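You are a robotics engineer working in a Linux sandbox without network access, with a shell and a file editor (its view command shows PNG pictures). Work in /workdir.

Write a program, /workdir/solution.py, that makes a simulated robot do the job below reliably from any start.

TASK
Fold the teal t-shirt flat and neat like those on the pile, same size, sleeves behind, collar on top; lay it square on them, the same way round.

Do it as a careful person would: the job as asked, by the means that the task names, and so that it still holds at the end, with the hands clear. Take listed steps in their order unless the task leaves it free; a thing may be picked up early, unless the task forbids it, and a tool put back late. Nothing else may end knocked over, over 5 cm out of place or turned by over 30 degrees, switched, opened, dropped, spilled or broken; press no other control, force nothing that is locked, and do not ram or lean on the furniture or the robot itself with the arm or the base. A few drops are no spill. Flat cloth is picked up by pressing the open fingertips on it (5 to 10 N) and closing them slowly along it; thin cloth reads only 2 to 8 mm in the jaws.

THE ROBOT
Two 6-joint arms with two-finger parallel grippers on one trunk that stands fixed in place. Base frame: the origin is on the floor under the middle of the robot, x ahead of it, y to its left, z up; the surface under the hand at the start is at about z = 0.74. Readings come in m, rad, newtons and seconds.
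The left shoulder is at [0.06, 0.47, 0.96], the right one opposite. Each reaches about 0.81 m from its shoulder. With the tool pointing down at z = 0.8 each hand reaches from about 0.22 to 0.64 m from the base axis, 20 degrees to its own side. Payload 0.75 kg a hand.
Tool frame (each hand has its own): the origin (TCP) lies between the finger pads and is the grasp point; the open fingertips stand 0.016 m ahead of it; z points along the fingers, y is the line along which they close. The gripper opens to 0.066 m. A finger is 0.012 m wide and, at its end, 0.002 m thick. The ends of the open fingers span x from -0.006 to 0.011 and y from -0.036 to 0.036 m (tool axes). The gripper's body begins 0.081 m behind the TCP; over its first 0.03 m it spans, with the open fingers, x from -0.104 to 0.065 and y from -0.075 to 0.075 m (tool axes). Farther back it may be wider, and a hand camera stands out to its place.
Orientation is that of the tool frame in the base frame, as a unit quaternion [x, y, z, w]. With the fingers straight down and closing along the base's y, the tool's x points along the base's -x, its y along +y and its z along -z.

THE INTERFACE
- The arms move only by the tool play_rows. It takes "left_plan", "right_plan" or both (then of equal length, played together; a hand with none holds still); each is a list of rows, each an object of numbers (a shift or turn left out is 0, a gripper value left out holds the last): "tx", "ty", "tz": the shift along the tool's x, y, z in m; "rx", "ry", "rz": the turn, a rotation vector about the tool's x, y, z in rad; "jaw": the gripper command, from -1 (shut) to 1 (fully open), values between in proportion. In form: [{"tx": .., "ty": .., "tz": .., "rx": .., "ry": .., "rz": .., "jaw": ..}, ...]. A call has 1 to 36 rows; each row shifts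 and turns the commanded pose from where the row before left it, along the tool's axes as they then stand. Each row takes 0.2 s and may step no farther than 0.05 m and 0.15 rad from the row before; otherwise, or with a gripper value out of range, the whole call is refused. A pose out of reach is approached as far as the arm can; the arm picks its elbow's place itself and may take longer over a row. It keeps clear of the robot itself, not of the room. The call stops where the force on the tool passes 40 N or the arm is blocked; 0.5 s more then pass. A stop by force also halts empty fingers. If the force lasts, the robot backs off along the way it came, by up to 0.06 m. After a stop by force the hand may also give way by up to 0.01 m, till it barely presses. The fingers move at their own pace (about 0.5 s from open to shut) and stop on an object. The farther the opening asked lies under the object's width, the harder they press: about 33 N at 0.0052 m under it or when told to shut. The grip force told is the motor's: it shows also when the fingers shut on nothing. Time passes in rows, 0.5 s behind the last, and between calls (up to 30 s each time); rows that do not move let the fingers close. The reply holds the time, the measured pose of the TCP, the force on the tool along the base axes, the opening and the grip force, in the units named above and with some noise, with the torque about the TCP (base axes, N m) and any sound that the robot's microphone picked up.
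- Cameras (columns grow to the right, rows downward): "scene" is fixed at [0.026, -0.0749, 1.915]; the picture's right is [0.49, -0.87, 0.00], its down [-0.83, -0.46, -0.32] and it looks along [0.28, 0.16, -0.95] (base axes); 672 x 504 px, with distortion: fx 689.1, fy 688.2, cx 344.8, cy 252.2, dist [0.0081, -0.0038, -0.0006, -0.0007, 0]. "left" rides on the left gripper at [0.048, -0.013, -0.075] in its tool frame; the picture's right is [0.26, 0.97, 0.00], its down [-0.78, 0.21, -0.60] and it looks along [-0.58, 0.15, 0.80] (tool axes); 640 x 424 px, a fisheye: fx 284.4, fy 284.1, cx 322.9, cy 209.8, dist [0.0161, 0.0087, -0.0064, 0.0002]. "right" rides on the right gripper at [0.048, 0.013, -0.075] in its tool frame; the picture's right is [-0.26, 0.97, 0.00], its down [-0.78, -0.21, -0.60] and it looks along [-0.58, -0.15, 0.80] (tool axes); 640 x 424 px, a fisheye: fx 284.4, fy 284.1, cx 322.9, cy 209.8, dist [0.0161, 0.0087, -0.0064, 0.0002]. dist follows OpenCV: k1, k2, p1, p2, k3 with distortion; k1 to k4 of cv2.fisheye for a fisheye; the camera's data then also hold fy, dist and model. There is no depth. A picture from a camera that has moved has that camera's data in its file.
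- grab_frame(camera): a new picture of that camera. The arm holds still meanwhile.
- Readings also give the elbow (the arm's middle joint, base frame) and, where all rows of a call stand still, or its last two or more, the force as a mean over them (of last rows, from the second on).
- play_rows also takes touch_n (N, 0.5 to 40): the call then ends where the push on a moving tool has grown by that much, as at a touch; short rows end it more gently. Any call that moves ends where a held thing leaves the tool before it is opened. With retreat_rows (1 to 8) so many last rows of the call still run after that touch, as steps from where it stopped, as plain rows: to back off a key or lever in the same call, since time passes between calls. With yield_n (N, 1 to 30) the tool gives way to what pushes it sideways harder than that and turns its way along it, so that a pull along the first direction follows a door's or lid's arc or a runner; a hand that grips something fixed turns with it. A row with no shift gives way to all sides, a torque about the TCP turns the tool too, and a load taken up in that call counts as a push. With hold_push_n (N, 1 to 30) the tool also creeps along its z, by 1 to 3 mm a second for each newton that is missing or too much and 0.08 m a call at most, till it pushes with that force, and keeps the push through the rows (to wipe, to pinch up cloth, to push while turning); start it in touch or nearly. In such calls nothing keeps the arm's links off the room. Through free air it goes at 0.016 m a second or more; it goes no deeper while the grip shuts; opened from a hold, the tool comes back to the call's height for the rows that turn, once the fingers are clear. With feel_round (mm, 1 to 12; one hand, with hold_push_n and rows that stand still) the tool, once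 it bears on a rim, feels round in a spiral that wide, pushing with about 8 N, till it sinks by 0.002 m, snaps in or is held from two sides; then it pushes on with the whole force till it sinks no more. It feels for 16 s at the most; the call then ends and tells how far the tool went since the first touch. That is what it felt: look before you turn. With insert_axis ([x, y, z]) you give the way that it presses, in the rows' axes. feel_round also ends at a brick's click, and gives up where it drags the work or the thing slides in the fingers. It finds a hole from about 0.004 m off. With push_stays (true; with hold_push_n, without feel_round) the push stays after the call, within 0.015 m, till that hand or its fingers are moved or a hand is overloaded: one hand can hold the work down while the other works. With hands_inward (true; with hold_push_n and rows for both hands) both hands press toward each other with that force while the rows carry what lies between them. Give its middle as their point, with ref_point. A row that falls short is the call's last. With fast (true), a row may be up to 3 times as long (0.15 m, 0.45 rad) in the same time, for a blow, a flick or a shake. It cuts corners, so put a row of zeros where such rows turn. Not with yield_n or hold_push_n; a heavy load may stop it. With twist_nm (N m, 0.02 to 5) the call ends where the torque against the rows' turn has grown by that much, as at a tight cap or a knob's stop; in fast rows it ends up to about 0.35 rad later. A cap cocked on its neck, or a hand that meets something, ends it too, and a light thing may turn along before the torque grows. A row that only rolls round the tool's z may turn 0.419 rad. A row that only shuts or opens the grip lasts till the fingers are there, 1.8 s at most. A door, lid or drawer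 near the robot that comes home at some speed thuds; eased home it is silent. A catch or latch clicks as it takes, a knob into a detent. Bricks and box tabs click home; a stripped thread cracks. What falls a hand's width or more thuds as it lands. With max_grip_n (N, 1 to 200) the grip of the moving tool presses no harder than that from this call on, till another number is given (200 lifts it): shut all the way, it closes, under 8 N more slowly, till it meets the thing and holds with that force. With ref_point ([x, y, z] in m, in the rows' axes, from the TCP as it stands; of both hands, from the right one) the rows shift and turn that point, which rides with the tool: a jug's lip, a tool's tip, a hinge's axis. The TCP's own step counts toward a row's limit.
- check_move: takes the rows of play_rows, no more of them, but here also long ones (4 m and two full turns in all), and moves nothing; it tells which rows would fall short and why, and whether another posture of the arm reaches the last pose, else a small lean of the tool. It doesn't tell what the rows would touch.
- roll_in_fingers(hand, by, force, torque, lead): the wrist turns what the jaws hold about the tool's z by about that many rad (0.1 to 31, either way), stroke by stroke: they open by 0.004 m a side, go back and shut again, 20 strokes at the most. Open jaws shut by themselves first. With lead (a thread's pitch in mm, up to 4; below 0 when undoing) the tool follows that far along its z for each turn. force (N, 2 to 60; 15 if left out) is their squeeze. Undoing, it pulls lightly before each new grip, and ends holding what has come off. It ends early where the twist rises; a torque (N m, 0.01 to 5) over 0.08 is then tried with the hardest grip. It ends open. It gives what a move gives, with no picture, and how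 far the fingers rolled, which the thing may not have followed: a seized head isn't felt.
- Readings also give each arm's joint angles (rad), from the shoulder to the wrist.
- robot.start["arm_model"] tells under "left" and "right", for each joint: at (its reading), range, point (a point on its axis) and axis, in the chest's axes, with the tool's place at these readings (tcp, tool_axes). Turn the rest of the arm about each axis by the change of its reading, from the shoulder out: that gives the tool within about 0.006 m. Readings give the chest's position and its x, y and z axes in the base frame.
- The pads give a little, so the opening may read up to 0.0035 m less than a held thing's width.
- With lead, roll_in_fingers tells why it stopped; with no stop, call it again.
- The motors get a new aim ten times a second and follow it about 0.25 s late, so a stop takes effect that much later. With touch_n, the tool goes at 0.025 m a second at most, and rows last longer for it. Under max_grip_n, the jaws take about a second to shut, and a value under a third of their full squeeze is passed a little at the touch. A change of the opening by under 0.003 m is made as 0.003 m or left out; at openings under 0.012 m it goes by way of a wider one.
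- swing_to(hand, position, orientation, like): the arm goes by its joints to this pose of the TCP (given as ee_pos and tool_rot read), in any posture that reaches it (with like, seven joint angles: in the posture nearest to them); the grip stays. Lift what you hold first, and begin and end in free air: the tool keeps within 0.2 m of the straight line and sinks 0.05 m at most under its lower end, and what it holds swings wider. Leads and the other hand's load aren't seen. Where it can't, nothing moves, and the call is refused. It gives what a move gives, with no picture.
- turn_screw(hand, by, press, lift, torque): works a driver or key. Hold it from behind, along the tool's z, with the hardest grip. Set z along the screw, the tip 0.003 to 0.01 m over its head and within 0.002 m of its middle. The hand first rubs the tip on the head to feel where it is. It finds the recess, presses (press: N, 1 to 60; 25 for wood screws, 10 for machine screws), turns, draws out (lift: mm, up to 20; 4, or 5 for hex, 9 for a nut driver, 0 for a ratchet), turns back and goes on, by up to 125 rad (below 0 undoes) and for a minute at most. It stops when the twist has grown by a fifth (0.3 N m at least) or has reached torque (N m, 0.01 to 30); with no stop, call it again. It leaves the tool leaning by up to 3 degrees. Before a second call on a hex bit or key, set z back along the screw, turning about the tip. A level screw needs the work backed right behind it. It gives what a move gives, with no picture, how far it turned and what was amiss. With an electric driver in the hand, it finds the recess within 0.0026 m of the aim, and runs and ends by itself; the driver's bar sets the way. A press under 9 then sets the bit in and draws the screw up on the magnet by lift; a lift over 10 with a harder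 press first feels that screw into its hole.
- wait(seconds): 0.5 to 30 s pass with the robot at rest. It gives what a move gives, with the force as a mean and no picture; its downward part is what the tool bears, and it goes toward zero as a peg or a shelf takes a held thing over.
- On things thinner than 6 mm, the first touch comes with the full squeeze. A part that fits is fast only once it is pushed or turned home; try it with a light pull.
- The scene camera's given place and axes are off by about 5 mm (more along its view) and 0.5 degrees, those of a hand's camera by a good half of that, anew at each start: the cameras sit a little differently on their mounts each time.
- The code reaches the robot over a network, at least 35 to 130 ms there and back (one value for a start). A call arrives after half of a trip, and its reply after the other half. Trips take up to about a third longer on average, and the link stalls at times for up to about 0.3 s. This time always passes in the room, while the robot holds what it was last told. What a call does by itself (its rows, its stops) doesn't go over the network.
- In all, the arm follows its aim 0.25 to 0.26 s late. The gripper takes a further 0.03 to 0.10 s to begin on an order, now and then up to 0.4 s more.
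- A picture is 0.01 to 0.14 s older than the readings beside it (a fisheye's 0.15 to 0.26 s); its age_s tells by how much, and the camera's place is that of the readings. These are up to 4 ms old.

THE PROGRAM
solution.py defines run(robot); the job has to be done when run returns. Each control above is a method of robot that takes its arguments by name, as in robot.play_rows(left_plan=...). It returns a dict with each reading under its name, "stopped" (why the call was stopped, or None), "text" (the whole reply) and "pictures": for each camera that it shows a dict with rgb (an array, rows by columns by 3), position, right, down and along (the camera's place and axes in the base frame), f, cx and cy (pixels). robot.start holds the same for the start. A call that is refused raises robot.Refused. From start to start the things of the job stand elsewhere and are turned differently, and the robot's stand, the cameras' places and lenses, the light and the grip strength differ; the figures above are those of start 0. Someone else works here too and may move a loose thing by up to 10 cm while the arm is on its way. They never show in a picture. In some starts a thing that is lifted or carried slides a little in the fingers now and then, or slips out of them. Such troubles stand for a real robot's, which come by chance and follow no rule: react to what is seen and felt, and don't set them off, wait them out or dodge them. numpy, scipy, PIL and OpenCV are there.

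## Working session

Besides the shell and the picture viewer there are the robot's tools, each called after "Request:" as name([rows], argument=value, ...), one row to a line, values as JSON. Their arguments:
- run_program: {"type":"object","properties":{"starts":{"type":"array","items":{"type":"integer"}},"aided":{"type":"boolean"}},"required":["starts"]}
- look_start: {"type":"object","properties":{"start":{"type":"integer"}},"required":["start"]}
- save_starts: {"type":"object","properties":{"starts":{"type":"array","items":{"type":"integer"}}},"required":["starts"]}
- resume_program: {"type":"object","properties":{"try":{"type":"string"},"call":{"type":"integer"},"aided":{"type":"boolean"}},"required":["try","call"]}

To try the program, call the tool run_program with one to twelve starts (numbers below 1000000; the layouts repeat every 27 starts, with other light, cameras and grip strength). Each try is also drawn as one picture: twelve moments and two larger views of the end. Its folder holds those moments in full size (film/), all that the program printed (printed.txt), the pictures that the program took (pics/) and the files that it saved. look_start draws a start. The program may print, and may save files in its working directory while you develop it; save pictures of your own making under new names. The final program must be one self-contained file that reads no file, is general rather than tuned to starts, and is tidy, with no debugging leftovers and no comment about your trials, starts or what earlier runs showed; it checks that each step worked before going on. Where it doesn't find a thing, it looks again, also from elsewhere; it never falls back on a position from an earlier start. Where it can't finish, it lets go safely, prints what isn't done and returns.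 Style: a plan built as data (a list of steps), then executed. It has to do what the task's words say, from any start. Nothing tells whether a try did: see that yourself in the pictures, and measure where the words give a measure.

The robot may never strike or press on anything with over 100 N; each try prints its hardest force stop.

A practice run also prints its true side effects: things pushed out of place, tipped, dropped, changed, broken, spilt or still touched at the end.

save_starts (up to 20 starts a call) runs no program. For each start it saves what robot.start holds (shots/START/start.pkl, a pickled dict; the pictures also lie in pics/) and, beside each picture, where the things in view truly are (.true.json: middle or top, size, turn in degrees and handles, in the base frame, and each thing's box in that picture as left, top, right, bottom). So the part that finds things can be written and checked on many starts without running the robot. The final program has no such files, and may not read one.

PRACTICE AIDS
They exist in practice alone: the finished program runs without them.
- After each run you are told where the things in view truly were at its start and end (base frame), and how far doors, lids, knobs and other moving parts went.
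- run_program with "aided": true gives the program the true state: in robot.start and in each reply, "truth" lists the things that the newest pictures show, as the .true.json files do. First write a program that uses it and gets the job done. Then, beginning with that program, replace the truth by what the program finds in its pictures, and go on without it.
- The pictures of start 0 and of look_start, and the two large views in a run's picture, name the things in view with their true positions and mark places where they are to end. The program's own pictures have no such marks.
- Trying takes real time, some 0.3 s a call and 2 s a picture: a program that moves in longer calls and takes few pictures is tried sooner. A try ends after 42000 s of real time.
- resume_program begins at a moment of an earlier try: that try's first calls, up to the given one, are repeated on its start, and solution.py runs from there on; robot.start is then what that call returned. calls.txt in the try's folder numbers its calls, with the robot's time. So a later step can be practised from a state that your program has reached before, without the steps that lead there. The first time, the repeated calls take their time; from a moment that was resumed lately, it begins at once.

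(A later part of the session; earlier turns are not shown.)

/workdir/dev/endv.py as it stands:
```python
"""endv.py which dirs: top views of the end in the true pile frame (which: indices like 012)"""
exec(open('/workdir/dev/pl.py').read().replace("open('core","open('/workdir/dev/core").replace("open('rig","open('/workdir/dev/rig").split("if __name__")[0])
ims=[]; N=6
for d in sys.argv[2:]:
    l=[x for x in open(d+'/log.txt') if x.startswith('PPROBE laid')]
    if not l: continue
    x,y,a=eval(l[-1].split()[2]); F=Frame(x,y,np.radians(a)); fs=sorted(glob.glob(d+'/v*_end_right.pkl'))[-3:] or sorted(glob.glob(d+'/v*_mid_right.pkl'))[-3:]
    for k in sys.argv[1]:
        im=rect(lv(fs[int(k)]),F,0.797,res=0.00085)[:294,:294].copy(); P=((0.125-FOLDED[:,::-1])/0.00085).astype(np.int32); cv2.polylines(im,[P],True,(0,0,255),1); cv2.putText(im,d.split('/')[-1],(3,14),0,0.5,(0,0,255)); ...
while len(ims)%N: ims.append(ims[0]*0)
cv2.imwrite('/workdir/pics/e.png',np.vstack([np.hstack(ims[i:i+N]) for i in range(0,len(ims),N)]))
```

```bash
cd /workdir/runs; for s in 273 291; do echo "#### $s"; awk '/===== bring/{f=1} /===== lay it/{f=0} f' 063_start$s/log.txt | cut -c1-230; done
```

```text
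#### 273
===== bring the pile up to it 0
pile     t=333/1301 r xy=[ 0.342 -0.37 ] h=218.1 a=[-0.  0.  1.] d=[-0.2 -1.4 -1.9] F=[-3.2, -2.2, -1.4] w=66.0 g=0
pile     t=333/1301 l xy=[0.317 0.438] h=195.4 a=[-30.  -1.  -1.] d=[-3.1 -1.6 -4.6] F=[4.0, -1.2, -0.2] w=66.0 g=0
pile     t=338/1305 r xy=[ 0.376 -0.418] h=217.9 a=[70.  0.  1.] d=[-0.2 -0.2 -2.1] F=[-2.9, -0.3, -1.7] w=66.0 g=0
pile     t=338/1305 l xy=[0.316 0.438] h=195.4 a=[-30.  -1.  -1.] d=[-3.9 -1.5 -4.6] F=[2.9, -0.8, -0.9] w=66.0 g=0
folded (0.394,-0.369,-0.8)
goal (0.372,0.024,-5.2)
over     t=341/1308 r xy=[ 0.395 -0.368] h=124.8 a=[9. 1. 1.] d=[ 0.6  0.8 -0.2] F=[1.1, -0.2, 2.1] w=66.0 g=0
disc [ 0.002 -0.004]
drift 0.004472135954999522 158
over     t=344/1310 r xy=[ 0.394 -0.369] h=72.1 a=[ 9. -0. -0.] d=[-0.4 -0.2  1.1] F=[1.4, -0.1, 1.4] w=66.0 g=0
down     t=345/1311 r xy=[ 0.395 -0.368] h=45.4 a=[ 9. -0.  0.] d=[0.8 0.2 0.4] F=[-0.2, -0.4, 2.2] w=66.0 g=0
down     t=347/1313 r xy=[ 0.393 -0.368] h=35.0 a=[ 9.  0. -0.] d=[-1.2  0.4 -2. ] F=[0.7, -0.1, 10.1] w=66.0 g=0
down     t=348/1314 r xy=[ 0.394 -0.368] h=38.0 a=[ 9.  0. -0.] d=[-0.7  0.6  3. ] F=[0.2, 0.0, 2.1] w=66.0 g=0
     | stopped in row 1 (right hand): the force on the tool passed its limit at 40 N (the readings are from after the stop); the commanded pose is now the measured one
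TROUBLE a move was cut short
===== bring the pile up to it 1
down     t=348/1316 r xy=[ 0.393 -0.368] h=40.1 a=[10. -0. -0.] d=[-0.2 -0.1 -1.9] F=[-1.9, -0.5, -2.7] w=66.0 g=0
down     t=349/1317 r xy=[ 0.394 -0.368] h=41.2 a=[10.  0. -0.] d=[ 0.6  0.2 -0.8] F=[-0.9, 0.5, -2.4] w=66.0 g=0
up       t=351/1318 r xy=[ 0.393 -0.367] h=149.1 a=[10. -0.  0.] d=[-0.3  1.  -2.9] F=[0.9, -0.2, -2.8] w=66.0 g=0
up       t=352/1320 l xy=[0.316 0.439] h=195.4 a=[-30.  -1.  -1.] d=[-4.5 -1.4 -4.6] F=[1.2, -0.4, -1.1] w=66.0 g=0
up       t=352/1320 r xy=[ 0.322 -0.439] h=198.0 a=[30. -0.  0.] d=[ 1.6  1.4 -2. ] F=[3.8, 0.6, -0.4] w=66.0 g=0
pile     t=354/1321 r xy=[ 0.341 -0.37 ] h=220.4 a=[-0. -0.  0.] d=[-0.9 -1.7  0.4] F=[-3.9, -2.7, -2.4] w=66.0 g=0
pile     t=354/1321 l xy=[0.319 0.44 ] h=198.7 a=[-30.  -0.  -0.] d=[-1.4  0.3 -1.3] F=[-2.5, 0.0, -2.3] w=66.0 g=0
pile     t=358/1323 r xy=[ 0.375 -0.419] h=220.2 a=[70. -0. -0.] d=[-1.1 -1.4  0.2] F=[-3.7, -1.2, -1.9] w=66.0 g=0
pile     t=358/1323 l xy=[0.319 0.44 ] h=199.2 a=[-30.  -0.  -0.] d=[-0.8  0.2 -0.8] F=[-1.7, 0.5, -1.0] w=66.0 g=0
folded (0.395,-0.368,-1.2)
look     t=362/1327 l xy=[0.566 0.142] h=217.5 a=[-81.  14.  -8.] d=[-0.  -0.2 -2.5] F=[-8.0, 5.2, -2.1] w=66.0 g=0
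look     t=362/1327 r xy=[ 0.319 -0.441] h=199.7 a=[30. -0. -0.] d=[-0.9 -1.3 -0.3] F=[4.4, 1.1, 0.6] w=66.0 g=0
look     t=367/1331 r xy=[ 0.564 -0.139] h=215.2 a=[80. 15.  9.] d=[-1.9 -2.9 -4.8] F=[-7.7, -5.5, -1.8] w=66.0 g=0
look     t=367/1331 l xy=[0.323 0.438] h=198.9 a=[-30.   0.  -0.] d=[ 2.7 -1.8 -1.1] F=[4.4, -0.7, -0.9] w=66.0 g=0
look     t=372/1334 l xy=[0.322 0.439] h=198.6 a=[-30.  -0.  -0.] d=[ 1.8 -1.2 -1.4] F=[3.5, -1.4, -0.6] w=66.0 g=0
look     t=372/1334 r xy=[ 0.32  -0.441] h=199.6 a=[30.  0.  0.] d=[-0.3 -0.7 -0.4] F=[4.1, 1.3, 0.0] w=66.0 g=0
found (0.336,0.026,-4.9) [ 83.  81.  70.  84. 177.] 238 330 stray 1
pile     t=374/1337 r xy=[ 0.342 -0.37 ] h=219.1 a=[-0. -0. -0.] d=[-0.3 -1.8 -0.9] F=[-3.2, -2.5, -1.7] w=66.0 g=0
pile     t=374/1337 l xy=[0.321 0.439] h=198.0 a=[-30.  -0.  -0.] d=[ 0.7 -1.1 -2. ] F=[3.9, -0.4, -1.3] w=66.0 g=0
pile     t=378/1340 r xy=[ 0.375 -0.42 ] h=220.0 a=[70.  0. -0.] d=[-1.8 -2.4 -0. ] F=[-4.7, -0.9, -0.8] w=66.0 g=0
pile     t=378/1340 l xy=[0.321 0.439] h=198.3 a=[-30.  -0.  -0.] d=[ 0.8 -0.7 -1.7] F=[2.9, -1.3, 0.3] w=66.0 g=0
folded (0.395,-0.368,-0.7)
goal (0.372,0.023,-4.9)
over     t=382/1343 r xy=[ 0.394 -0.371] h=123.5 a=[ 9. -0. -0.] d=[-1.2 -2.2 -1.5] F=[0.2, -0.2, 2.0] w=66.0 g=0
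disc [ 0.002 -0.004]
drift 0.004472135954999552 156
over     t=384/1346 r xy=[ 0.397 -0.368] h=73.1 a=[ 9. -0. -0.] d=[1.4 0.1 2.1] F=[1.9, -0.1, 1.5] w=66.0 g=0
down     t=386/1346 r xy=[ 0.395 -0.368] h=43.9 a=[10. -0. -0.] d=[-0.3 -0.1 -1.1] F=[1.4, 1.2, 2.6] w=66.0 g=0
down     t=387/1349 r xy=[ 0.394 -0.369] h=34.3 a=[ 9.  0. -0.] d=[-1.7 -1.1 -2.7] F=[1.3, -1.3, 10.6] w=66.0 g=0
down     t=388/1350 r xy=[ 0.393 -0.369] h=32.5 a=[ 9.  0. -0.] d=[-2.7 -0.7 -1.8] F=[1.0, -1.0, 10.2] w=66.0 g=0
shove    t=389/1352 r xy=[ 0.393 -0.368] h=37.7 a=[ 9.  0. -0.] d=[  20.9 -391.1    3.4] F=[-4.8, 0.5, 6.2] w=66.0 g=0
     | stopped in row 2 (right hand): the force on the tool passed its limit at 40 N (the readings are from after the stop); the commanded pose is now the measured one
TROUBLE a move was cut short
===== bring the pile up to it 2
shove    t=390/1354 r xy=[ 0.393 -0.368] h=39.8 a=[10.  0. -0.] d=[ 0.3  0.1 -1.9] F=[-0.7, 1.1, -0.8] w=66.0 g=0
shove    t=391/1355 r xy=[ 0.395 -0.368] h=40.9 a=[ 9.  0. -0.] d=[ 1.5  0.4 -0.8] F=[-2.0, -0.3, -0.8] w=66.0 g=0
up       t=392/1357 r xy=[ 0.392 -0.368] h=147.2 a=[10.  0. -0.] d=[-1.   0.  -4.5] F=[-0.8, -0.7, -3.3] w=66.0 g=0
up       t=394/1358 l xy=[0.32  0.439] h=197.9 a=[-30.  -0.  -0.] d=[-0.2 -0.6 -2.1] F=[1.6, -0.7, -0.1] w=66.0 g=0
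up       t=394/1358 r xy=[ 0.321 -0.441] h=196.0 a=[30. -0.  0.] d=[ 1.  -0.7 -4. ] F=[4.4, 0.9, -0.7] w=66.0 g=0
pile     t=395/1359 r xy=[ 0.341 -0.368] h=220.0 a=[-0. -0. -0.] d=[-1.6  0.  -0. ] F=[-2.7, -1.6, -2.2] w=66.0 g=0
pile     t=395/1359 l xy=[0.32  0.439] h=197.9 a=[-30.  -0.  -0.] d=[-0.4 -0.5 -2.1] F=[0.5, -0.5, -2.0] w=66.0 g=0
pile     t=399/1363 r xy=[ 0.376 -0.418] h=220.0 a=[70. -0. -0.] d=[-1.4  0.3  0. ] F=[-5.0, -0.4, -1.3] w=66.0 g=0
pile     t=399/1363 l xy=[0.32  0.439] h=198.8 a=[-30.  -0.  -0.] d=[ 0.  -0.6 -1.2] F=[-0.1, 0.1, -1.6] w=66.0 g=0
folded (0.396,-0.368,-1.0)
look     t=404/1367 l xy=[0.566 0.139] h=217.9 a=[-81.  14.  -9.] d=[-0.2 -2.5 -2.1] F=[-7.7, 5.5, -1.9] w=66.0 g=0
look     t=404/1367 r xy=[ 0.32 -0.44] h=201.4 a=[30. -0. -0.] d=[ 0.2 -0.4  1.4] F=[4.7, 0.9, 0.8] w=66.0 g=0
look     t=408/1370 r xy=[ 0.565 -0.138] h=218.7 a=[80. 15.  9.] d=[-1.2 -1.8 -1.3] F=[-8.1, -5.8, -3.1] w=66.0 g=0
look     t=408/1370 l xy=[0.324 0.438] h=199.2 a=[-30.  -0.  -0.] d=[ 3.9 -1.6 -0.8] F=[4.9, 0.6, -1.1] w=66.0 g=0
look     t=413/1374 l xy=[0.321 0.44 ] h=198.5 a=[-30.  -0.   0.] d=[ 1.2 -0.3 -1.5] F=[2.6, -0.8, -0.8] w=66.0 g=0
look     t=413/1374 r xy=[ 0.32 -0.44] h=200.5 a=[30. -0. -0.] d=[-0.2 -0.5  0.5] F=[4.9, 0.9, -0.5] w=66.0 g=0
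found (0.336,0.026,-4.8) [ 84.  81.  70.  84. 177.] 238 327 stray 3
pile     t=415/1377 r xy=[ 0.344 -0.37 ] h=220.5 a=[ 0. -0. -0.] d=[-0.1 -2.   0.5] F=[-3.3, -2.6, -2.2] w=66.0 g=0
pile     t=415/1377 l xy=[0.321 0.44 ] h=198.5 a=[-30.  -0.   0.] d=[ 1.2 -0.3 -1.5] F=[2.6, -0.8, 0.2] w=66.0 g=0
pile     t=419/1380 r xy=[ 0.378 -0.419] h=220.5 a=[70. -0. -0.] d=[-0.7 -1.   0.5] F=[-4.5, 0.5, -1.7] w=66.0 g=0
pile     t=419/1380 l xy=[0.321 0.439] h=198.8 a=[-30.  -0.  -0.] d=[ 1.2 -0.7 -1.2] F=[3.5, -0.4, 0.0] w=66.0 g=0
folded (0.396,-0.368,-0.8)
goal (0.372,0.023,-4.8)
over     t=423/1384 r xy=[ 0.395 -0.37 ] h=126.0 a=[ 9. -0. -0.] d=[-1.2 -1.6  1. ] F=[1.3, 0.8, 1.7] w=66.0 g=0
disc [ 0.002 -0.004]
drift 0.004472135954999516 152
over     t=425/1386 r xy=[ 0.398 -0.368] h=72.3 a=[ 9.  0. -0.] d=[1.2 0.7 1.3] F=[0.3, -0.4, 2.7] w=66.0 g=0
down     t=427/1387 r xy=[ 0.396 -0.368] h=44.2 a=[ 9. -0. -0.] d=[-0.3  0.6 -0.8] F=[1.2, 0.8, 2.6] w=66.0 g=0
down     t=428/1389 r xy=[ 0.394 -0.369] h=34.4 a=[ 9. -0. -0.] d=[-2.1 -0.7 -2.6] F=[0.4, -0.1, 6.1] w=66.0 g=0
down     t=429/1391 r xy=[ 0.394 -0.369] h=33.0 a=[ 9. -1. -0.] d=[-2.7 -0.6 -1.4] F=[-3.0, -0.6, 17.1] w=66.0 g=0
shove    t=436/1403 r xy=[0.383 0.013] h=33.6 a=[ 4.  2. -0.] d=[10.6 -9.7 -0.8] F=[-4.5, -10.5, 11.6] w=65.4 g=0
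shove    t=438/1407 r xy=[0.375 0.02 ] h=35.9 a=[5. 2. 0.] d=[ 3.3 -2.5  1.5] F=[7.2, 10.8, 0.0] w=66.0 g=0
up       t=440/1409 r xy=[0.37  0.019] h=136.1 a=[ 6.  2. -1.] d=[-0.8 -3.4 -8.3] F=[0.7, 1.0, -3.4] w=66.0 g=0
pile     t=441/1410 r xy=[0.317 0.021] h=215.5 a=[0. 2. 3.] d=[-2.  -1.9 -4.5] F=[5.9, 12.1, 1.9] w=66.0 g=0
pile     t=441/1410 l xy=[0.321 0.44 ] h=199.3 a=[-30.  -0.  -0.] d=[ 0.7 -0.1 -0.7] F=[1.5, -1.2, -0.6] w=66.0 g=0
pile     t=445/1414 r xy=[ 0.353 -0.03 ] h=215.3 a=[70.  0. -1.] d=[-0.8 -3.6 -4.7] F=[5.7, 9.0, 0.8] w=66.0 g=0
pile     t=445/1414 l xy=[0.321 0.44 ] h=199.3 a=[-30.  -0.  -0.] d=[ 0.7 -0.1 -0.7] F=[1.7, -0.3, -0.6] w=66.0 g=0
folded (0.377,0.020,-5.2)
PPROBE pile (0.375,0.019,-6.0) low(-3,-13,-1) (273,50,-28) (263,-32,-31) (252,7,-35) (237,-20,-17) (299,8,-38) (212,3,-27) top -1
pile     t=450/1418 l xy=[0.321 0.44 ] h=199.3 a=[-30.  -0.  -0.] d=[ 0.7 -0.1 -0.7] F=[0.3, -0.3, 0.1] w=66.0 g=0
pile     t=450/1418 r xy=[ 0.321 -0.441] h=199.2 a=[30.  0. -0.] d=[ 0.8 -0.6 -0.8] F=[4.0, -0.5, 0.3] w=66.0 g=0
SNAP fetch_pile 450.1
#### 291
===== bring the pile up to it 0
pile     t=333/1404 r xy=[ 0.413 -0.413] h=218.3 a=[-0. -0.  1.] d=[-0.4  0.4 -1.7] F=[-4.2, -0.5, -1.8] w=64.1 g=0
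pile     t=333/1404 l xy=[0.319 0.44 ] h=197.3 a=[-30.  -0.  -1.] d=[-0.5 -0.1 -2.7] F=[3.1, 0.4, -0.1] w=63.7 g=0
pile     t=337/1407 r xy=[ 0.449 -0.464] h=220.0 a=[70.  0.  1.] d=[ 1.1 -1.1 -0. ] F=[-5.6, -0.3, -2.1] w=64.1 g=0
pile     t=337/1407 l xy=[0.319 0.44 ] h=197.0 a=[-30.  -0.  -1.] d=[-1.1  0.3 -3. ] F=[2.3, 0.0, 0.4] w=63.7 g=0
folded (0.466,-0.414,-24.6)
goal (0.368,0.007,-0.2)
over     t=342/1411 r xy=[ 0.468 -0.414] h=125.6 a=[-15.   0.   1.] d=[ 1.8 -0.5  0.6] F=[1.5, 0.8, 2.4] w=64.1 g=0
disc [ 0.001 -0.002]
drift 0.001999999999999913 165
over     t=344/1413 r xy=[ 0.468 -0.412] h=75.2 a=[-15.   0.  -0.] d=[1.9 1.9 4.2] F=[1.7, 0.9, 2.2] w=64.1 g=0
down     t=345/1414 r xy=[ 0.466 -0.413] h=44.6 a=[-14.   0.  -0.] d=[ 0.3  0.9 -0.4] F=[1.4, 0.4, 1.7] w=64.1 g=0
down     t=348/1417 r xy=[ 0.464 -0.413] h=37.0 a=[-14.   0.   0.] d=[-2.1  0.7  0. ] F=[0.8, -0.6, 3.7] w=64.1 g=0
     | stopped in row 6 (right hand): the force on the tool passed its limit at 40 N (the readings are from after the stop); the commanded pose is now the measured one
TROUBLE a move was cut short
===== bring the pile up to it 1
down     t=348/1419 r xy=[ 0.465 -0.413] h=40.6 a=[-15.  -0.   0.] d=[ 1.1 -0.2 -0.4] F=[-2.1, -0.2, -0.7] w=64.1 g=0
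down     t=349/1420 r xy=[ 0.465 -0.413] h=41.3 a=[-15.  -0.   0.] d=[ 1.3 -0.1  0.2] F=[-1.7, -0.9, -1.8] w=64.1 g=0
up       t=351/1422 r xy=[ 0.464 -0.415] h=146.5 a=[-14.  -0.   0.] d=[ 0.3 -1.8 -4.5] F=[-0.6, 0.1, -3.3] w=64.1 g=0
up       t=353/1424 l xy=[0.318 0.44 ] h=197.0 a=[-30.  -0.  -1.] d=[-1.7  0.4 -3. ] F=[1.0, -0.7, 0.9] w=63.7 g=0
up       t=353/1424 r xy=[ 0.322 -0.44 ] h=197.5 a=[30. -0. -0.] d=[ 1.9 -0.  -2.5] F=[4.3, -0.5, 0.7] w=64.1 g=0
pile     t=355/1425 r xy=[ 0.412 -0.414] h=220.7 a=[ 0. -0.  0.] d=[-1.   0.1  0.7] F=[-4.1, -1.0, -2.1] w=64.1 g=0
pile     t=355/1425 l xy=[0.318 0.44 ] h=198.4 a=[-30.  -0.  -0.] d=[-1.7 -0.5 -1.6] F=[-0.2, 0.2, 1.0] w=63.7 g=0
pile     t=359/1428 r xy=[ 0.446 -0.464] h=221.8 a=[70. -0.  0.] d=[-2.1 -1.   1.8] F=[-5.7, 1.6, -1.3] w=64.1 g=0
pile     t=359/1428 l xy=[0.319 0.439] h=199.0 a=[-30.  -0.  -0.] d=[-1.1 -0.6 -1. ] F=[0.2, 1.0, 0.0] w=63.7 g=0
folded (0.466,-0.414,-24.6)
look     t=363/1432 l xy=[0.565 0.135] h=216.8 a=[-81.  14.  -9.] d=[ 0.8 -4.3 -3.2] F=[-7.5, 5.3, -2.2] w=63.7 g=0
look     t=363/1432 r xy=[ 0.319 -0.439] h=201.7 a=[30. -0.  0.] d=[-1.1  1.   1.7] F=[3.9, 0.2, 0.8] w=64.1 g=0
look     t=368/1435 r xy=[ 0.562 -0.141] h=216.6 a=[80. 14.  8.] d=[-2.1 -2.7 -3.4] F=[-8.4, -5.9, -2.7] w=64.1 g=0
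look     t=368/1435 l xy=[0.32  0.439] h=199.0 a=[-30.   0.  -0.] d=[ 0.4 -1.1 -1. ] F=[3.4, 0.1, -0.2] w=63.7 g=0
look     t=372/1439 l xy=[0.319 0.439] h=198.4 a=[-30.  -0.  -0.] d=[-1.3 -0.9 -1.6] F=[4.0, -0.8, -0.5] w=63.7 g=0
look     t=372/1439 r xy=[ 0.321 -0.436] h=201.6 a=[30. -0.  0.] d=[0.9 4.  1.6] F=[3.6, 0.6, 0.8] w=64.1 g=0
found (0.334,-0.002,0.2) [ 93.  88.  52.  81. 174.] 247 303 stray 0
pile     t=374/1441 r xy=[ 0.412 -0.412] h=221.0 a=[ 0. -0.  0.] d=[-1.1  1.8  1. ] F=[-4.4, -0.3, -1.7] w=64.1 g=0
pile     t=374/1441 l xy=[0.319 0.439] h=198.9 a=[-30.   0.  -0.] d=[-1.3 -0.9 -1.1] F=[3.4, 0.1, -1.7] w=63.7 g=0
pile     t=378/1448 r xy=[ 0.447 -0.463] h=222.9 a=[70. -0.  0.] d=[-1.3  0.5  2.9] F=[-6.0, 0.0, -1.0] w=64.1 g=0
pile     t=378/1448 l xy=[0.318 0.439] h=198.7 a=[-30.  -0.  -0.] d=[-1.6 -0.9 -1.3] F=[2.6, -0.4, -0.2] w=63.7 g=0
folded (0.466,-0.414,-24.6)
goal (0.368,0.006,0.2)
over     t=383/1451 r xy=[ 0.465 -0.414] h=126.6 a=[-15.  -0.   0.] d=[-1.1  0.4  1.6] F=[1.3, -0.2, 1.5] w=64.1 g=0
disc [ 0.001 -0.002]
drift 0.0019999999999998977 169
over     t=385/1454 r xy=[ 0.467 -0.414] h=72.7 a=[-15.  -0.   0.] d=[0.9 0.3 1.7] F=[1.1, 1.0, 1.4] w=64.1 g=0
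down     t=386/1454 r xy=[ 0.467 -0.414] h=45.4 a=[-15.   0.  -0.] d=[ 0.1 -0.2  0.4] F=[1.1, 0.3, 1.2] w=64.1 g=0
down     t=388/1457 r xy=[ 0.465 -0.414] h=34.9 a=[-15.  -0.   0.] d=[-1.2 -0.  -2.1] F=[0.1, -0.1, 9.7] w=64.1 g=0
down     t=389/1458 r xy=[ 0.464 -0.414] h=34.4 a=[-15.  -0.   0.] d=[-2.1  0.2 -0.4] F=[1.1, -0.3, 13.0] w=64.1 g=0
shove    t=396/1470 r xy=[ 0.381 -0.003] h=33.0 a=[ 9.  1. -1.] d=[12.5 -8.8 -1.9] F=[-3.9, -9.9, 12.9] w=65.2 g=0
shove    t=398/1474 r xy=[0.374 0.004] h=33.5 a=[ 9.  1. -0.] d=[ 5.5 -1.8 -1.4] F=[6.6, 8.1, 5.2] w=66.1 g=0
up       t=399/1477 r xy=[0.37  0.001] h=137.1 a=[10.  0. -1.] d=[ 2.2 -4.4 -7.8] F=[-0.4, 0.0, -2.5] w=66.1 g=0
pile     t=401/1478 r xy=[0.314 0.006] h=212.5 a=[ 0.  1. -1.] d=[-1.9  0.2 -7.5] F=[0.4, 0.0, -2.9] w=66.1 g=0
pile     t=401/1478 l xy=[0.317 0.44 ] h=198.9 a=[-30.  -0.   0.] d=[-2.6 -0.4 -1.1] F=[0.8, 0.4, -0.4] w=63.7 g=0
pile     t=405/1481 r xy=[ 0.348 -0.044] h=214.8 a=[70.  0. -1.] d=[-2.6  0.  -5.2] F=[6.1, 8.6, 1.8] w=66.1 g=0
pile     t=405/1481 l xy=[0.317 0.44 ] h=198.9 a=[-30.  -0.   0.] d=[-2.5  0.2 -1.1] F=[1.9, -0.3, -0.4] w=63.7 g=0
folded (0.370,0.003,-2.1)
PPROBE pile (0.368,-0.001,-3.0) low(-3,-13,-1) (265,54,-28) (268,-34,-27) (240,24,-31) (241,-6,-22) (305,6,-38) (212,11,-27) top -2
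pile     t=410/1486 l xy=[0.318 0.44 ] h=199.4 a=[-30.   0.   0.] d=[-2.5  0.2 -0.6] F=[0.5, -0.2, 0.4] w=63.7 g=0
pile     t=410/1486 r xy=[ 0.319 -0.44 ] h=198.1 a=[30.  0. -0.] d=[-1.5  0.3 -1.9] F=[3.3, 0.4, -0.4] w=66.1 g=0
SNAP fetch_pile 409.5
```

```bash
cd /workdir/runs; python3 ../dev/endv.py 0 063_start*; for d in 063_start*; do echo "## $d"; grep -E '^(PPROBE (laid|held)|TROUB|laid|trailing)' $d/log.txt | cut -c1-220; done
```

```text
## 063_start270
PPROBE held (0.386,0.033,-7.0) low(-2,-15,-3) (81,54,12) (102,-61,-6) (101,-26,-8) (43,52,6) (106,18,-6) (29,4,25) top 77
trailing [(33, 99), (31, 93)]
PPROBE held (0.386,0.033,-7.0) low(-2,-15,-3) (68,53,13) (95,-62,5) (95,-28,-1) (32,52,6) (97,19,1) (15,3,19) top 59
trailing [(40, 107), (41, 93)]
trailing [(47, 107), (32, 99)]
PPROBE held (0.386,0.033,-7.0) low(-2,-15,-3) (60,52,14) (83,-67,11) (86,-33,3) (25,50,6) (87,14,5) (4,1,13) top 36
laid (0.007,-0.010,-6.5) [0.191 0.195]
PPROBE laid (0.386,0.033,-7.0) low(-2,-15,-3) (59,54,14) (84,-66,11) (86,-32,2) (26,50,6) (87,15,4) (4,2,12) top 33
PPROBE laid (0.456,-0.307,7.0) low(0,2,2) (60,50,14) (84,-66,11) (86,-33,2) (26,48,6) (89,14,2) (5,1,13) top 35
## 063_start271
PPROBE held (0.363,0.016,-3.0) low(9,-13,-1) (93,51,4) (102,-57,-6) (69,-42,5) (74,-13,12) (107,-3,-13) (33,-4,24) top 77
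trailing [(37, 88), (30, 92)]
PPROBE held (0.363,0.016,-3.0) low(9,-13,-1) (81,53,9) (96,-56,4) (59,-41,5) (62,-11,13) (101,-1,0) (18,-4,18) top 58
trailing [(39, 90), (37, 96)]
trailing [(36, 95), (37, 95)]
PPROBE held (0.362,0.016,-3.0) low(10,-13,-1) (72,56,11) (89,-53,10) (53,-39,5) (55,-10,14) (94,1,3) (10,-2,12) top 38
laid (0.000,-0.011,-5.4) [0.187 0.185]
PPROBE laid (0.362,0.016,-3.0) low(10,-13,-1) (72,56,11) (90,-53,10) (54,-39,5) (55,-10,13) (95,1,3) (10,-2,12) top 37
PPROBE laid (0.429,-0.396,-29.0) low(10,-4,1) (72,54,9) (90,-53,10) (53,-40,5) (55,-11,14) (94,0,2) (10,-3,12) top 37
## 063_start273
TROUBLE a move was cut short
TROUBLE a move was cut short
PPROBE held (0.375,0.019,-6.0) low(-3,-13,-1) (84,59,10) (94,-56,7) (87,-22,5) (65,-3,6) (106,13,-2) (26,0,25) top 75
trailing [(31, 96), (37, 91)]
PPROBE held (0.375,0.019,-6.0) low(-3,-13,-1) (70,60,13) (83,-55,13) (76,-22,6) (54,-2,6) (95,14,2) (11,1,18) top 56
trailing [(37, 100), (45, 92)]
trailing [(42, 100), (26, 98)]
PPROBE held (0.375,0.019,-6.0) low(-3,-13,-1) (61,58,14) (73,-58,15) (67,-24,7) (46,-4,6) (86,12,6) (0,0,13) top 35
laid (0.006,-0.012,-7.1) [0.19  0.196]
PPROBE laid (0.375,0.019,-6.0) low(-3,-13,-1) (62,59,13) (73,-58,15) (68,-23,6) (46,-4,5) (86,12,5) (0,0,12) top 34
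PPROBE laid (0.390,-0.235,-1.0) low(-3,-2,0) (63,57,12) (73,-58,15) (68,-23,6) (47,-4,5) (85,11,4) (0,0,12) top 36
## 063_start274
PPROBE held (0.374,0.038,-8.0) low(12,-16,-2) (93,85,-11) (97,-80,-11) (96,-23,0) (92,30,4) (108,3,-17) (37,0,21) top 75
trailing [(16, 68), (30, 94)]
PPROBE held (0.374,0.038,-8.0)  (77,94,-9) (94,-71,3) (86,-16,6) (78,38,6) (102,13,-5) (21,6,15) top 54
trailing [(19, 79), (35, 94)]
trailing [(18, 88), (38, 91)]
PPROBE held (0.374,0.038,-8.0)  (64,99,-14) (90,-63,9) (79,-9,6) (68,45,7) (95,22,-1) (11,9,10) top 34
laid (-0.000,-0.010,-3.9) [0.187 0.191]
PPROBE laid (0.374,0.038,-8.0)  (64,97,-17) (90,-63,8) (79,-9,6) (68,45,7) (95,22,-2) (10,9,9) top 36
PPROBE laid (0.348,-0.248,-15.0) low(9,0,0) (67,97,-18) (90,-64,8) (79,-9,6) (69,44,7) (95,20,-5) (11,10,9) top 36
## 063_start277
TROUBLE the cloth slipped from a hand
PPROBE held (0.368,0.050,-10.0) low(-1,-17,-3) (55,106,-18) (96,-74,-6) (96,-11,-1) (69,19,6) (104,0,-25) (27,-2,19) top 72
trailing [(24, 84), (39, 96)]
PPROBE held (0.368,0.050,-10.0) low(-1,-17,-3) (42,110,-18) (89,-71,6) (86,-7,1) (58,22,6) (103,5,-15) (12,1,14) top 52
trailing [(35, 96), (45, 95)]
trailing [(29, 93), (25, 94)]
PPROBE held (0.368,0.050,-10.0) low(-1,-17,-3) (34,107,-29) (83,-68,14) (81,-4,4) (52,24,6) (100,7,-7) (4,1,9) top 39
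laid (0.013,-0.011,-0.1) [0.201 0.186]
PPROBE laid (0.368,0.050,-10.0) low(-1,-17,-3) (34,104,-29) (84,-68,11) (81,-4,3) (52,24,6) (100,7,-9) (5,2,9) top 37
PPROBE laid (0.402,-0.500,34.0) low(-5,2,-1) (33,100,-33) (84,-67,11) (81,-4,3) (53,25,6) (99,7,-10) (5,3,9) top 36
## 063_start279
PPROBE held (0.365,0.016,-5.0) low(-2,-13,-3) (90,60,12) (82,-56,11) (74,-58,10) (72,15,5) (100,-8,-7) (23,-5,27) top 77
trailing [(19, 76), (40, 105)]
PPROBE held (0.365,0.016,-5.0) low(-2,-13,-3) (69,74,12) (73,-44,12) (65,-47,10) (57,27,6) (89,6,0) (6,2,20) top 58
trailing [(28, 87), (38, 96)]
trailing [(27, 97), (42, 92)]
PPROBE held (0.365,0.016,-5.0) low(-2,-13,-3) (57,83,12) (68,-38,12) (60,-40,10) (50,34,7) (81,16,2) (-2,6,13) top 35
laid (0.005,-0.007,-0.5) [0.176 0.19 ]
PPROBE laid (0.365,0.016,-5.0) low(-2,-13,-3) (58,83,11) (68,-38,12) (60,-40,10) (50,34,6) (81,16,2) (-2,6,12) top 34
PPROBE laid (0.592,-0.291,28.0) low(-5,7,3) (58,85,7) (68,-38,12) (61,-40,10) (50,35,5) (84,14,2) (-2,6,12) top 35
## 063_start282
PPROBE held (0.379,0.007,-1.0) low(-2,-11,-3) (81,57,10) (80,-25,15) (35,-59,16) (66,-6,5) (102,6,-6) (21,1,25) top 78
trailing [(31, 92), (30, 84)]
PPROBE held (0.379,0.007,-1.0) low(-2,-11,-3) (68,59,10) (68,-25,16) (23,-59,15) (57,-7,6) (92,6,-1) (6,1,19) top 59
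trailing [(33, 98), (40, 85)]
trailing [(40, 97), (18, 94)]
PPROBE held (0.379,0.007,-1.0) low(-2,-11,-3) (64,56,10) (59,-30,18) (13,-62,14) (50,-10,5) (82,1,4) (-1,-1,13) top 36
laid (0.003,-0.008,-0.1) [0.19  0.177]
PPROBE laid (0.379,0.007,-1.0) low(-2,-11,-3) (64,56,10) (60,-29,17) (14,-61,14) (50,-10,5) (84,2,3) (-1,-1,13) top 35
PPROBE laid (0.479,-0.304,-18.0) low(0,-10,0) (65,54,10) (60,-29,16) (13,-61,14) (50,-10,6) (84,1,2) (-1,0,13) top 35
## 063_start284
PPROBE held (0.380,0.029,-6.0) low(-1,-13,-2) (90,61,5) (92,-50,8) (29,-36,10) (73,17,5) (101,0,-4) (22,3,25) top 75
trailing [(16, 70), (37, 88)]
PPROBE held (0.380,0.029,-6.0) low(-1,-13,-2) (74,68,9) (82,-44,13) (18,-32,10) (58,22,7) (88,8,2) (6,6,18) top 56
trailing [(21, 76), (37, 83)]
trailing [(26, 89), (25, 77)]
PPROBE held (0.380,0.029,-6.0) low(-1,-13,-2) (61,75,8) (74,-38,13) (12,-28,10) (48,27,8) (77,16,3) (-4,10,13) top 37
laid (0.002,0.003,1.9) [0.185 0.179]
PPROBE laid (0.380,0.029,-6.0) low(-1,-13,-2) (61,76,7) (74,-38,13) (11,-27,11) (48,27,8) (77,16,2) (-4,11,12) top 36
PPROBE laid (0.517,-0.252,27.0) low(-2,6,1) (63,71,7) (75,-39,13) (12,-30,10) (49,26,5) (81,12,2) (-3,9,12) top 36
## 063_start288
PPROBE held (0.384,0.028,-7.0) low(-3,-15,-3) (82,43,11) (91,-65,9) (65,0,5) (59,-17,18) (96,-6,-1) (18,-1,26) top 79
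trailing [(32, 85), (44, 87)]
PPROBE held (0.384,0.028,-7.0) low(-3,-15,-3) (68,43,12) (78,-64,13) (54,1,8) (45,-17,19) (83,-5,3) (3,-1,19) top 62
trailing [(32, 86), (39, 95)]
trailing [(26, 91), (38, 93)]
PPROBE held (0.383,0.028,-7.0) low(-2,-15,-3) (59,47,14) (74,-62,13) (47,3,9) (39,-15,20) (75,-1,4) (-4,0,13) top 36
laid (0.001,-0.009,-7.3) [0.178 0.185]
PPROBE laid (0.383,0.028,-7.0) low(-2,-15,-3) (60,46,13) (74,-62,13) (48,3,9) (39,-15,20) (76,-2,4) (-4,0,12) top 31
PPROBE laid (0.334,-0.332,4.0) low(0,0,1) (61,44,13) (73,-63,13) (48,2,8) (39,-16,19) (77,-5,4) (-5,-1,12) top 31
## 063_start291
TROUBLE a move was cut short
PPROBE held (0.368,-0.001,-3.0) low(-3,-13,-1) (47,73,7) (76,-73,11) (69,-18,2) (60,44,1) (95,0,-14) (13,5,25) top 81
trailing [(22, 78), (31, 99)]
PPROBE held (0.368,-0.001,-3.0) low(-3,-13,-1) (46,76,7) (68,-71,13) (65,-15,3) (59,48,1) (92,3,-4) (1,9,18) top 59
trailing [(30, 86), (40, 98)]
trailing [(23, 94), (43, 96)]
PPROBE held (0.368,-0.001,-3.0) low(-3,-13,-1) (33,83,5) (63,-66,12) (60,-10,4) (51,57,4) (84,12,2) (-7,12,11) top 36
laid (0.003,-0.009,-3.3) [0.185 0.205]
PPROBE laid (0.368,-0.001,-3.0) low(-3,-13,-1) (34,84,4) (63,-66,12) (60,-10,4) (51,58,4) (85,12,2) (-7,12,10) top 38
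TROUBLE the shirt does not lie square on the pile
laid (0.002,-0.010,-3.5) [0.185 0.205]
PPROBE laid (0.368,-0.001,-3.0) low(-3,-13,-1) (34,84,4) (63,-66,12) (60,-10,4) (51,58,4) (85,12,2) (-7,12,10) top 38
TROUBLE the shirt does not lie square on the pile
laid (0.001,-0.010,-3.3) [0.185 0.201]
PPROBE laid (0.368,-0.001,-3.0) low(-3,-13,-1) (34,84,4) (63,-66,12) (60,-10,4) (51,58,4) (85,12,2) (-7,12,10) top 38
TROUBLE the shirt does not lie square on the pile
PPROBE laid (0.451,-0.440,-18.0) low(-6,3,-4) (33,86,-4) (64,-67,12) (61,-11,3) (52,64,1) (87,16,1) (-6,14,9) top 39
## 063_start292
PPROBE held (0.381,0.004,-4.0) low(-3,-13,-3) (62,44,10) (49,-52,2) (24,16,5) (46,0,7) (95,4,-15) (7,0,26) top 78
trailing [(26, 87), (30, 87)]
PPROBE held (0.381,0.004,-4.0) low(-3,-13,-3) (59,42,13) (47,-52,2) (24,16,5) (42,-1,13) (93,3,-5) (-2,0,20) top 62
trailing [(33, 93), (35, 89)]
trailing [(36, 91), (35, 90)]
PPROBE held (0.381,0.004,-4.0) low(-3,-13,-3) (54,38,14) (46,-52,4) (21,16,6) (36,-2,16) (85,0,2) (-10,-1,13) top 37
laid (-0.002,-0.009,-1.8) [0.179 0.18 ]
PPROBE laid (0.381,0.004,-4.0) low(-3,-13,-3) (53,40,14) (46,-52,4) (20,17,5) (35,0,16) (80,4,2) (-13,0,12) top 31
PPROBE laid (0.405,-0.422,38.0) low(-6,-2,2) (54,38,13) (45,-54,3) (21,16,5) (35,-2,16) (81,0,2) (-13,-2,13) top 31
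## 063_start296
PPROBE held (0.369,0.028,-6.0) low(-2,-15,-2) (84,38,13) (66,-65,9) (58,-1,4) (73,-4,7) (98,-7,-9) (18,-4,25) top 79
trailing [(25, 86), (24, 82)]
PPROBE held (0.369,0.028,-6.0) low(-2,-15,-2) (74,38,14) (58,-66,10) (49,-2,5) (63,-4,9) (92,-9,0) (4,-4,18) top 59
trailing [(26, 85), (33, 97)]
trailing [(26, 87), (42, 100)]
PPROBE held (0.369,0.028,-6.0) low(-2,-15,-2) (66,41,15) (52,-64,10) (42,0,5) (55,-2,10) (85,-6,2) (-4,-3,12) top 36
laid (-0.001,-0.017,-3.4) [0.183 0.186]
PPROBE laid (0.369,0.028,-6.0) low(-2,-15,-2) (67,41,14) (53,-64,9) (42,0,5) (56,-2,10) (86,-6,2) (-4,-3,11) top 37
PPROBE laid (0.337,-0.534,-6.0) low(-1,-8,0) (67,41,14) (52,-64,9) (42,0,5) (56,-3,9) (86,-7,2) (-4,-4,11) top 38
```

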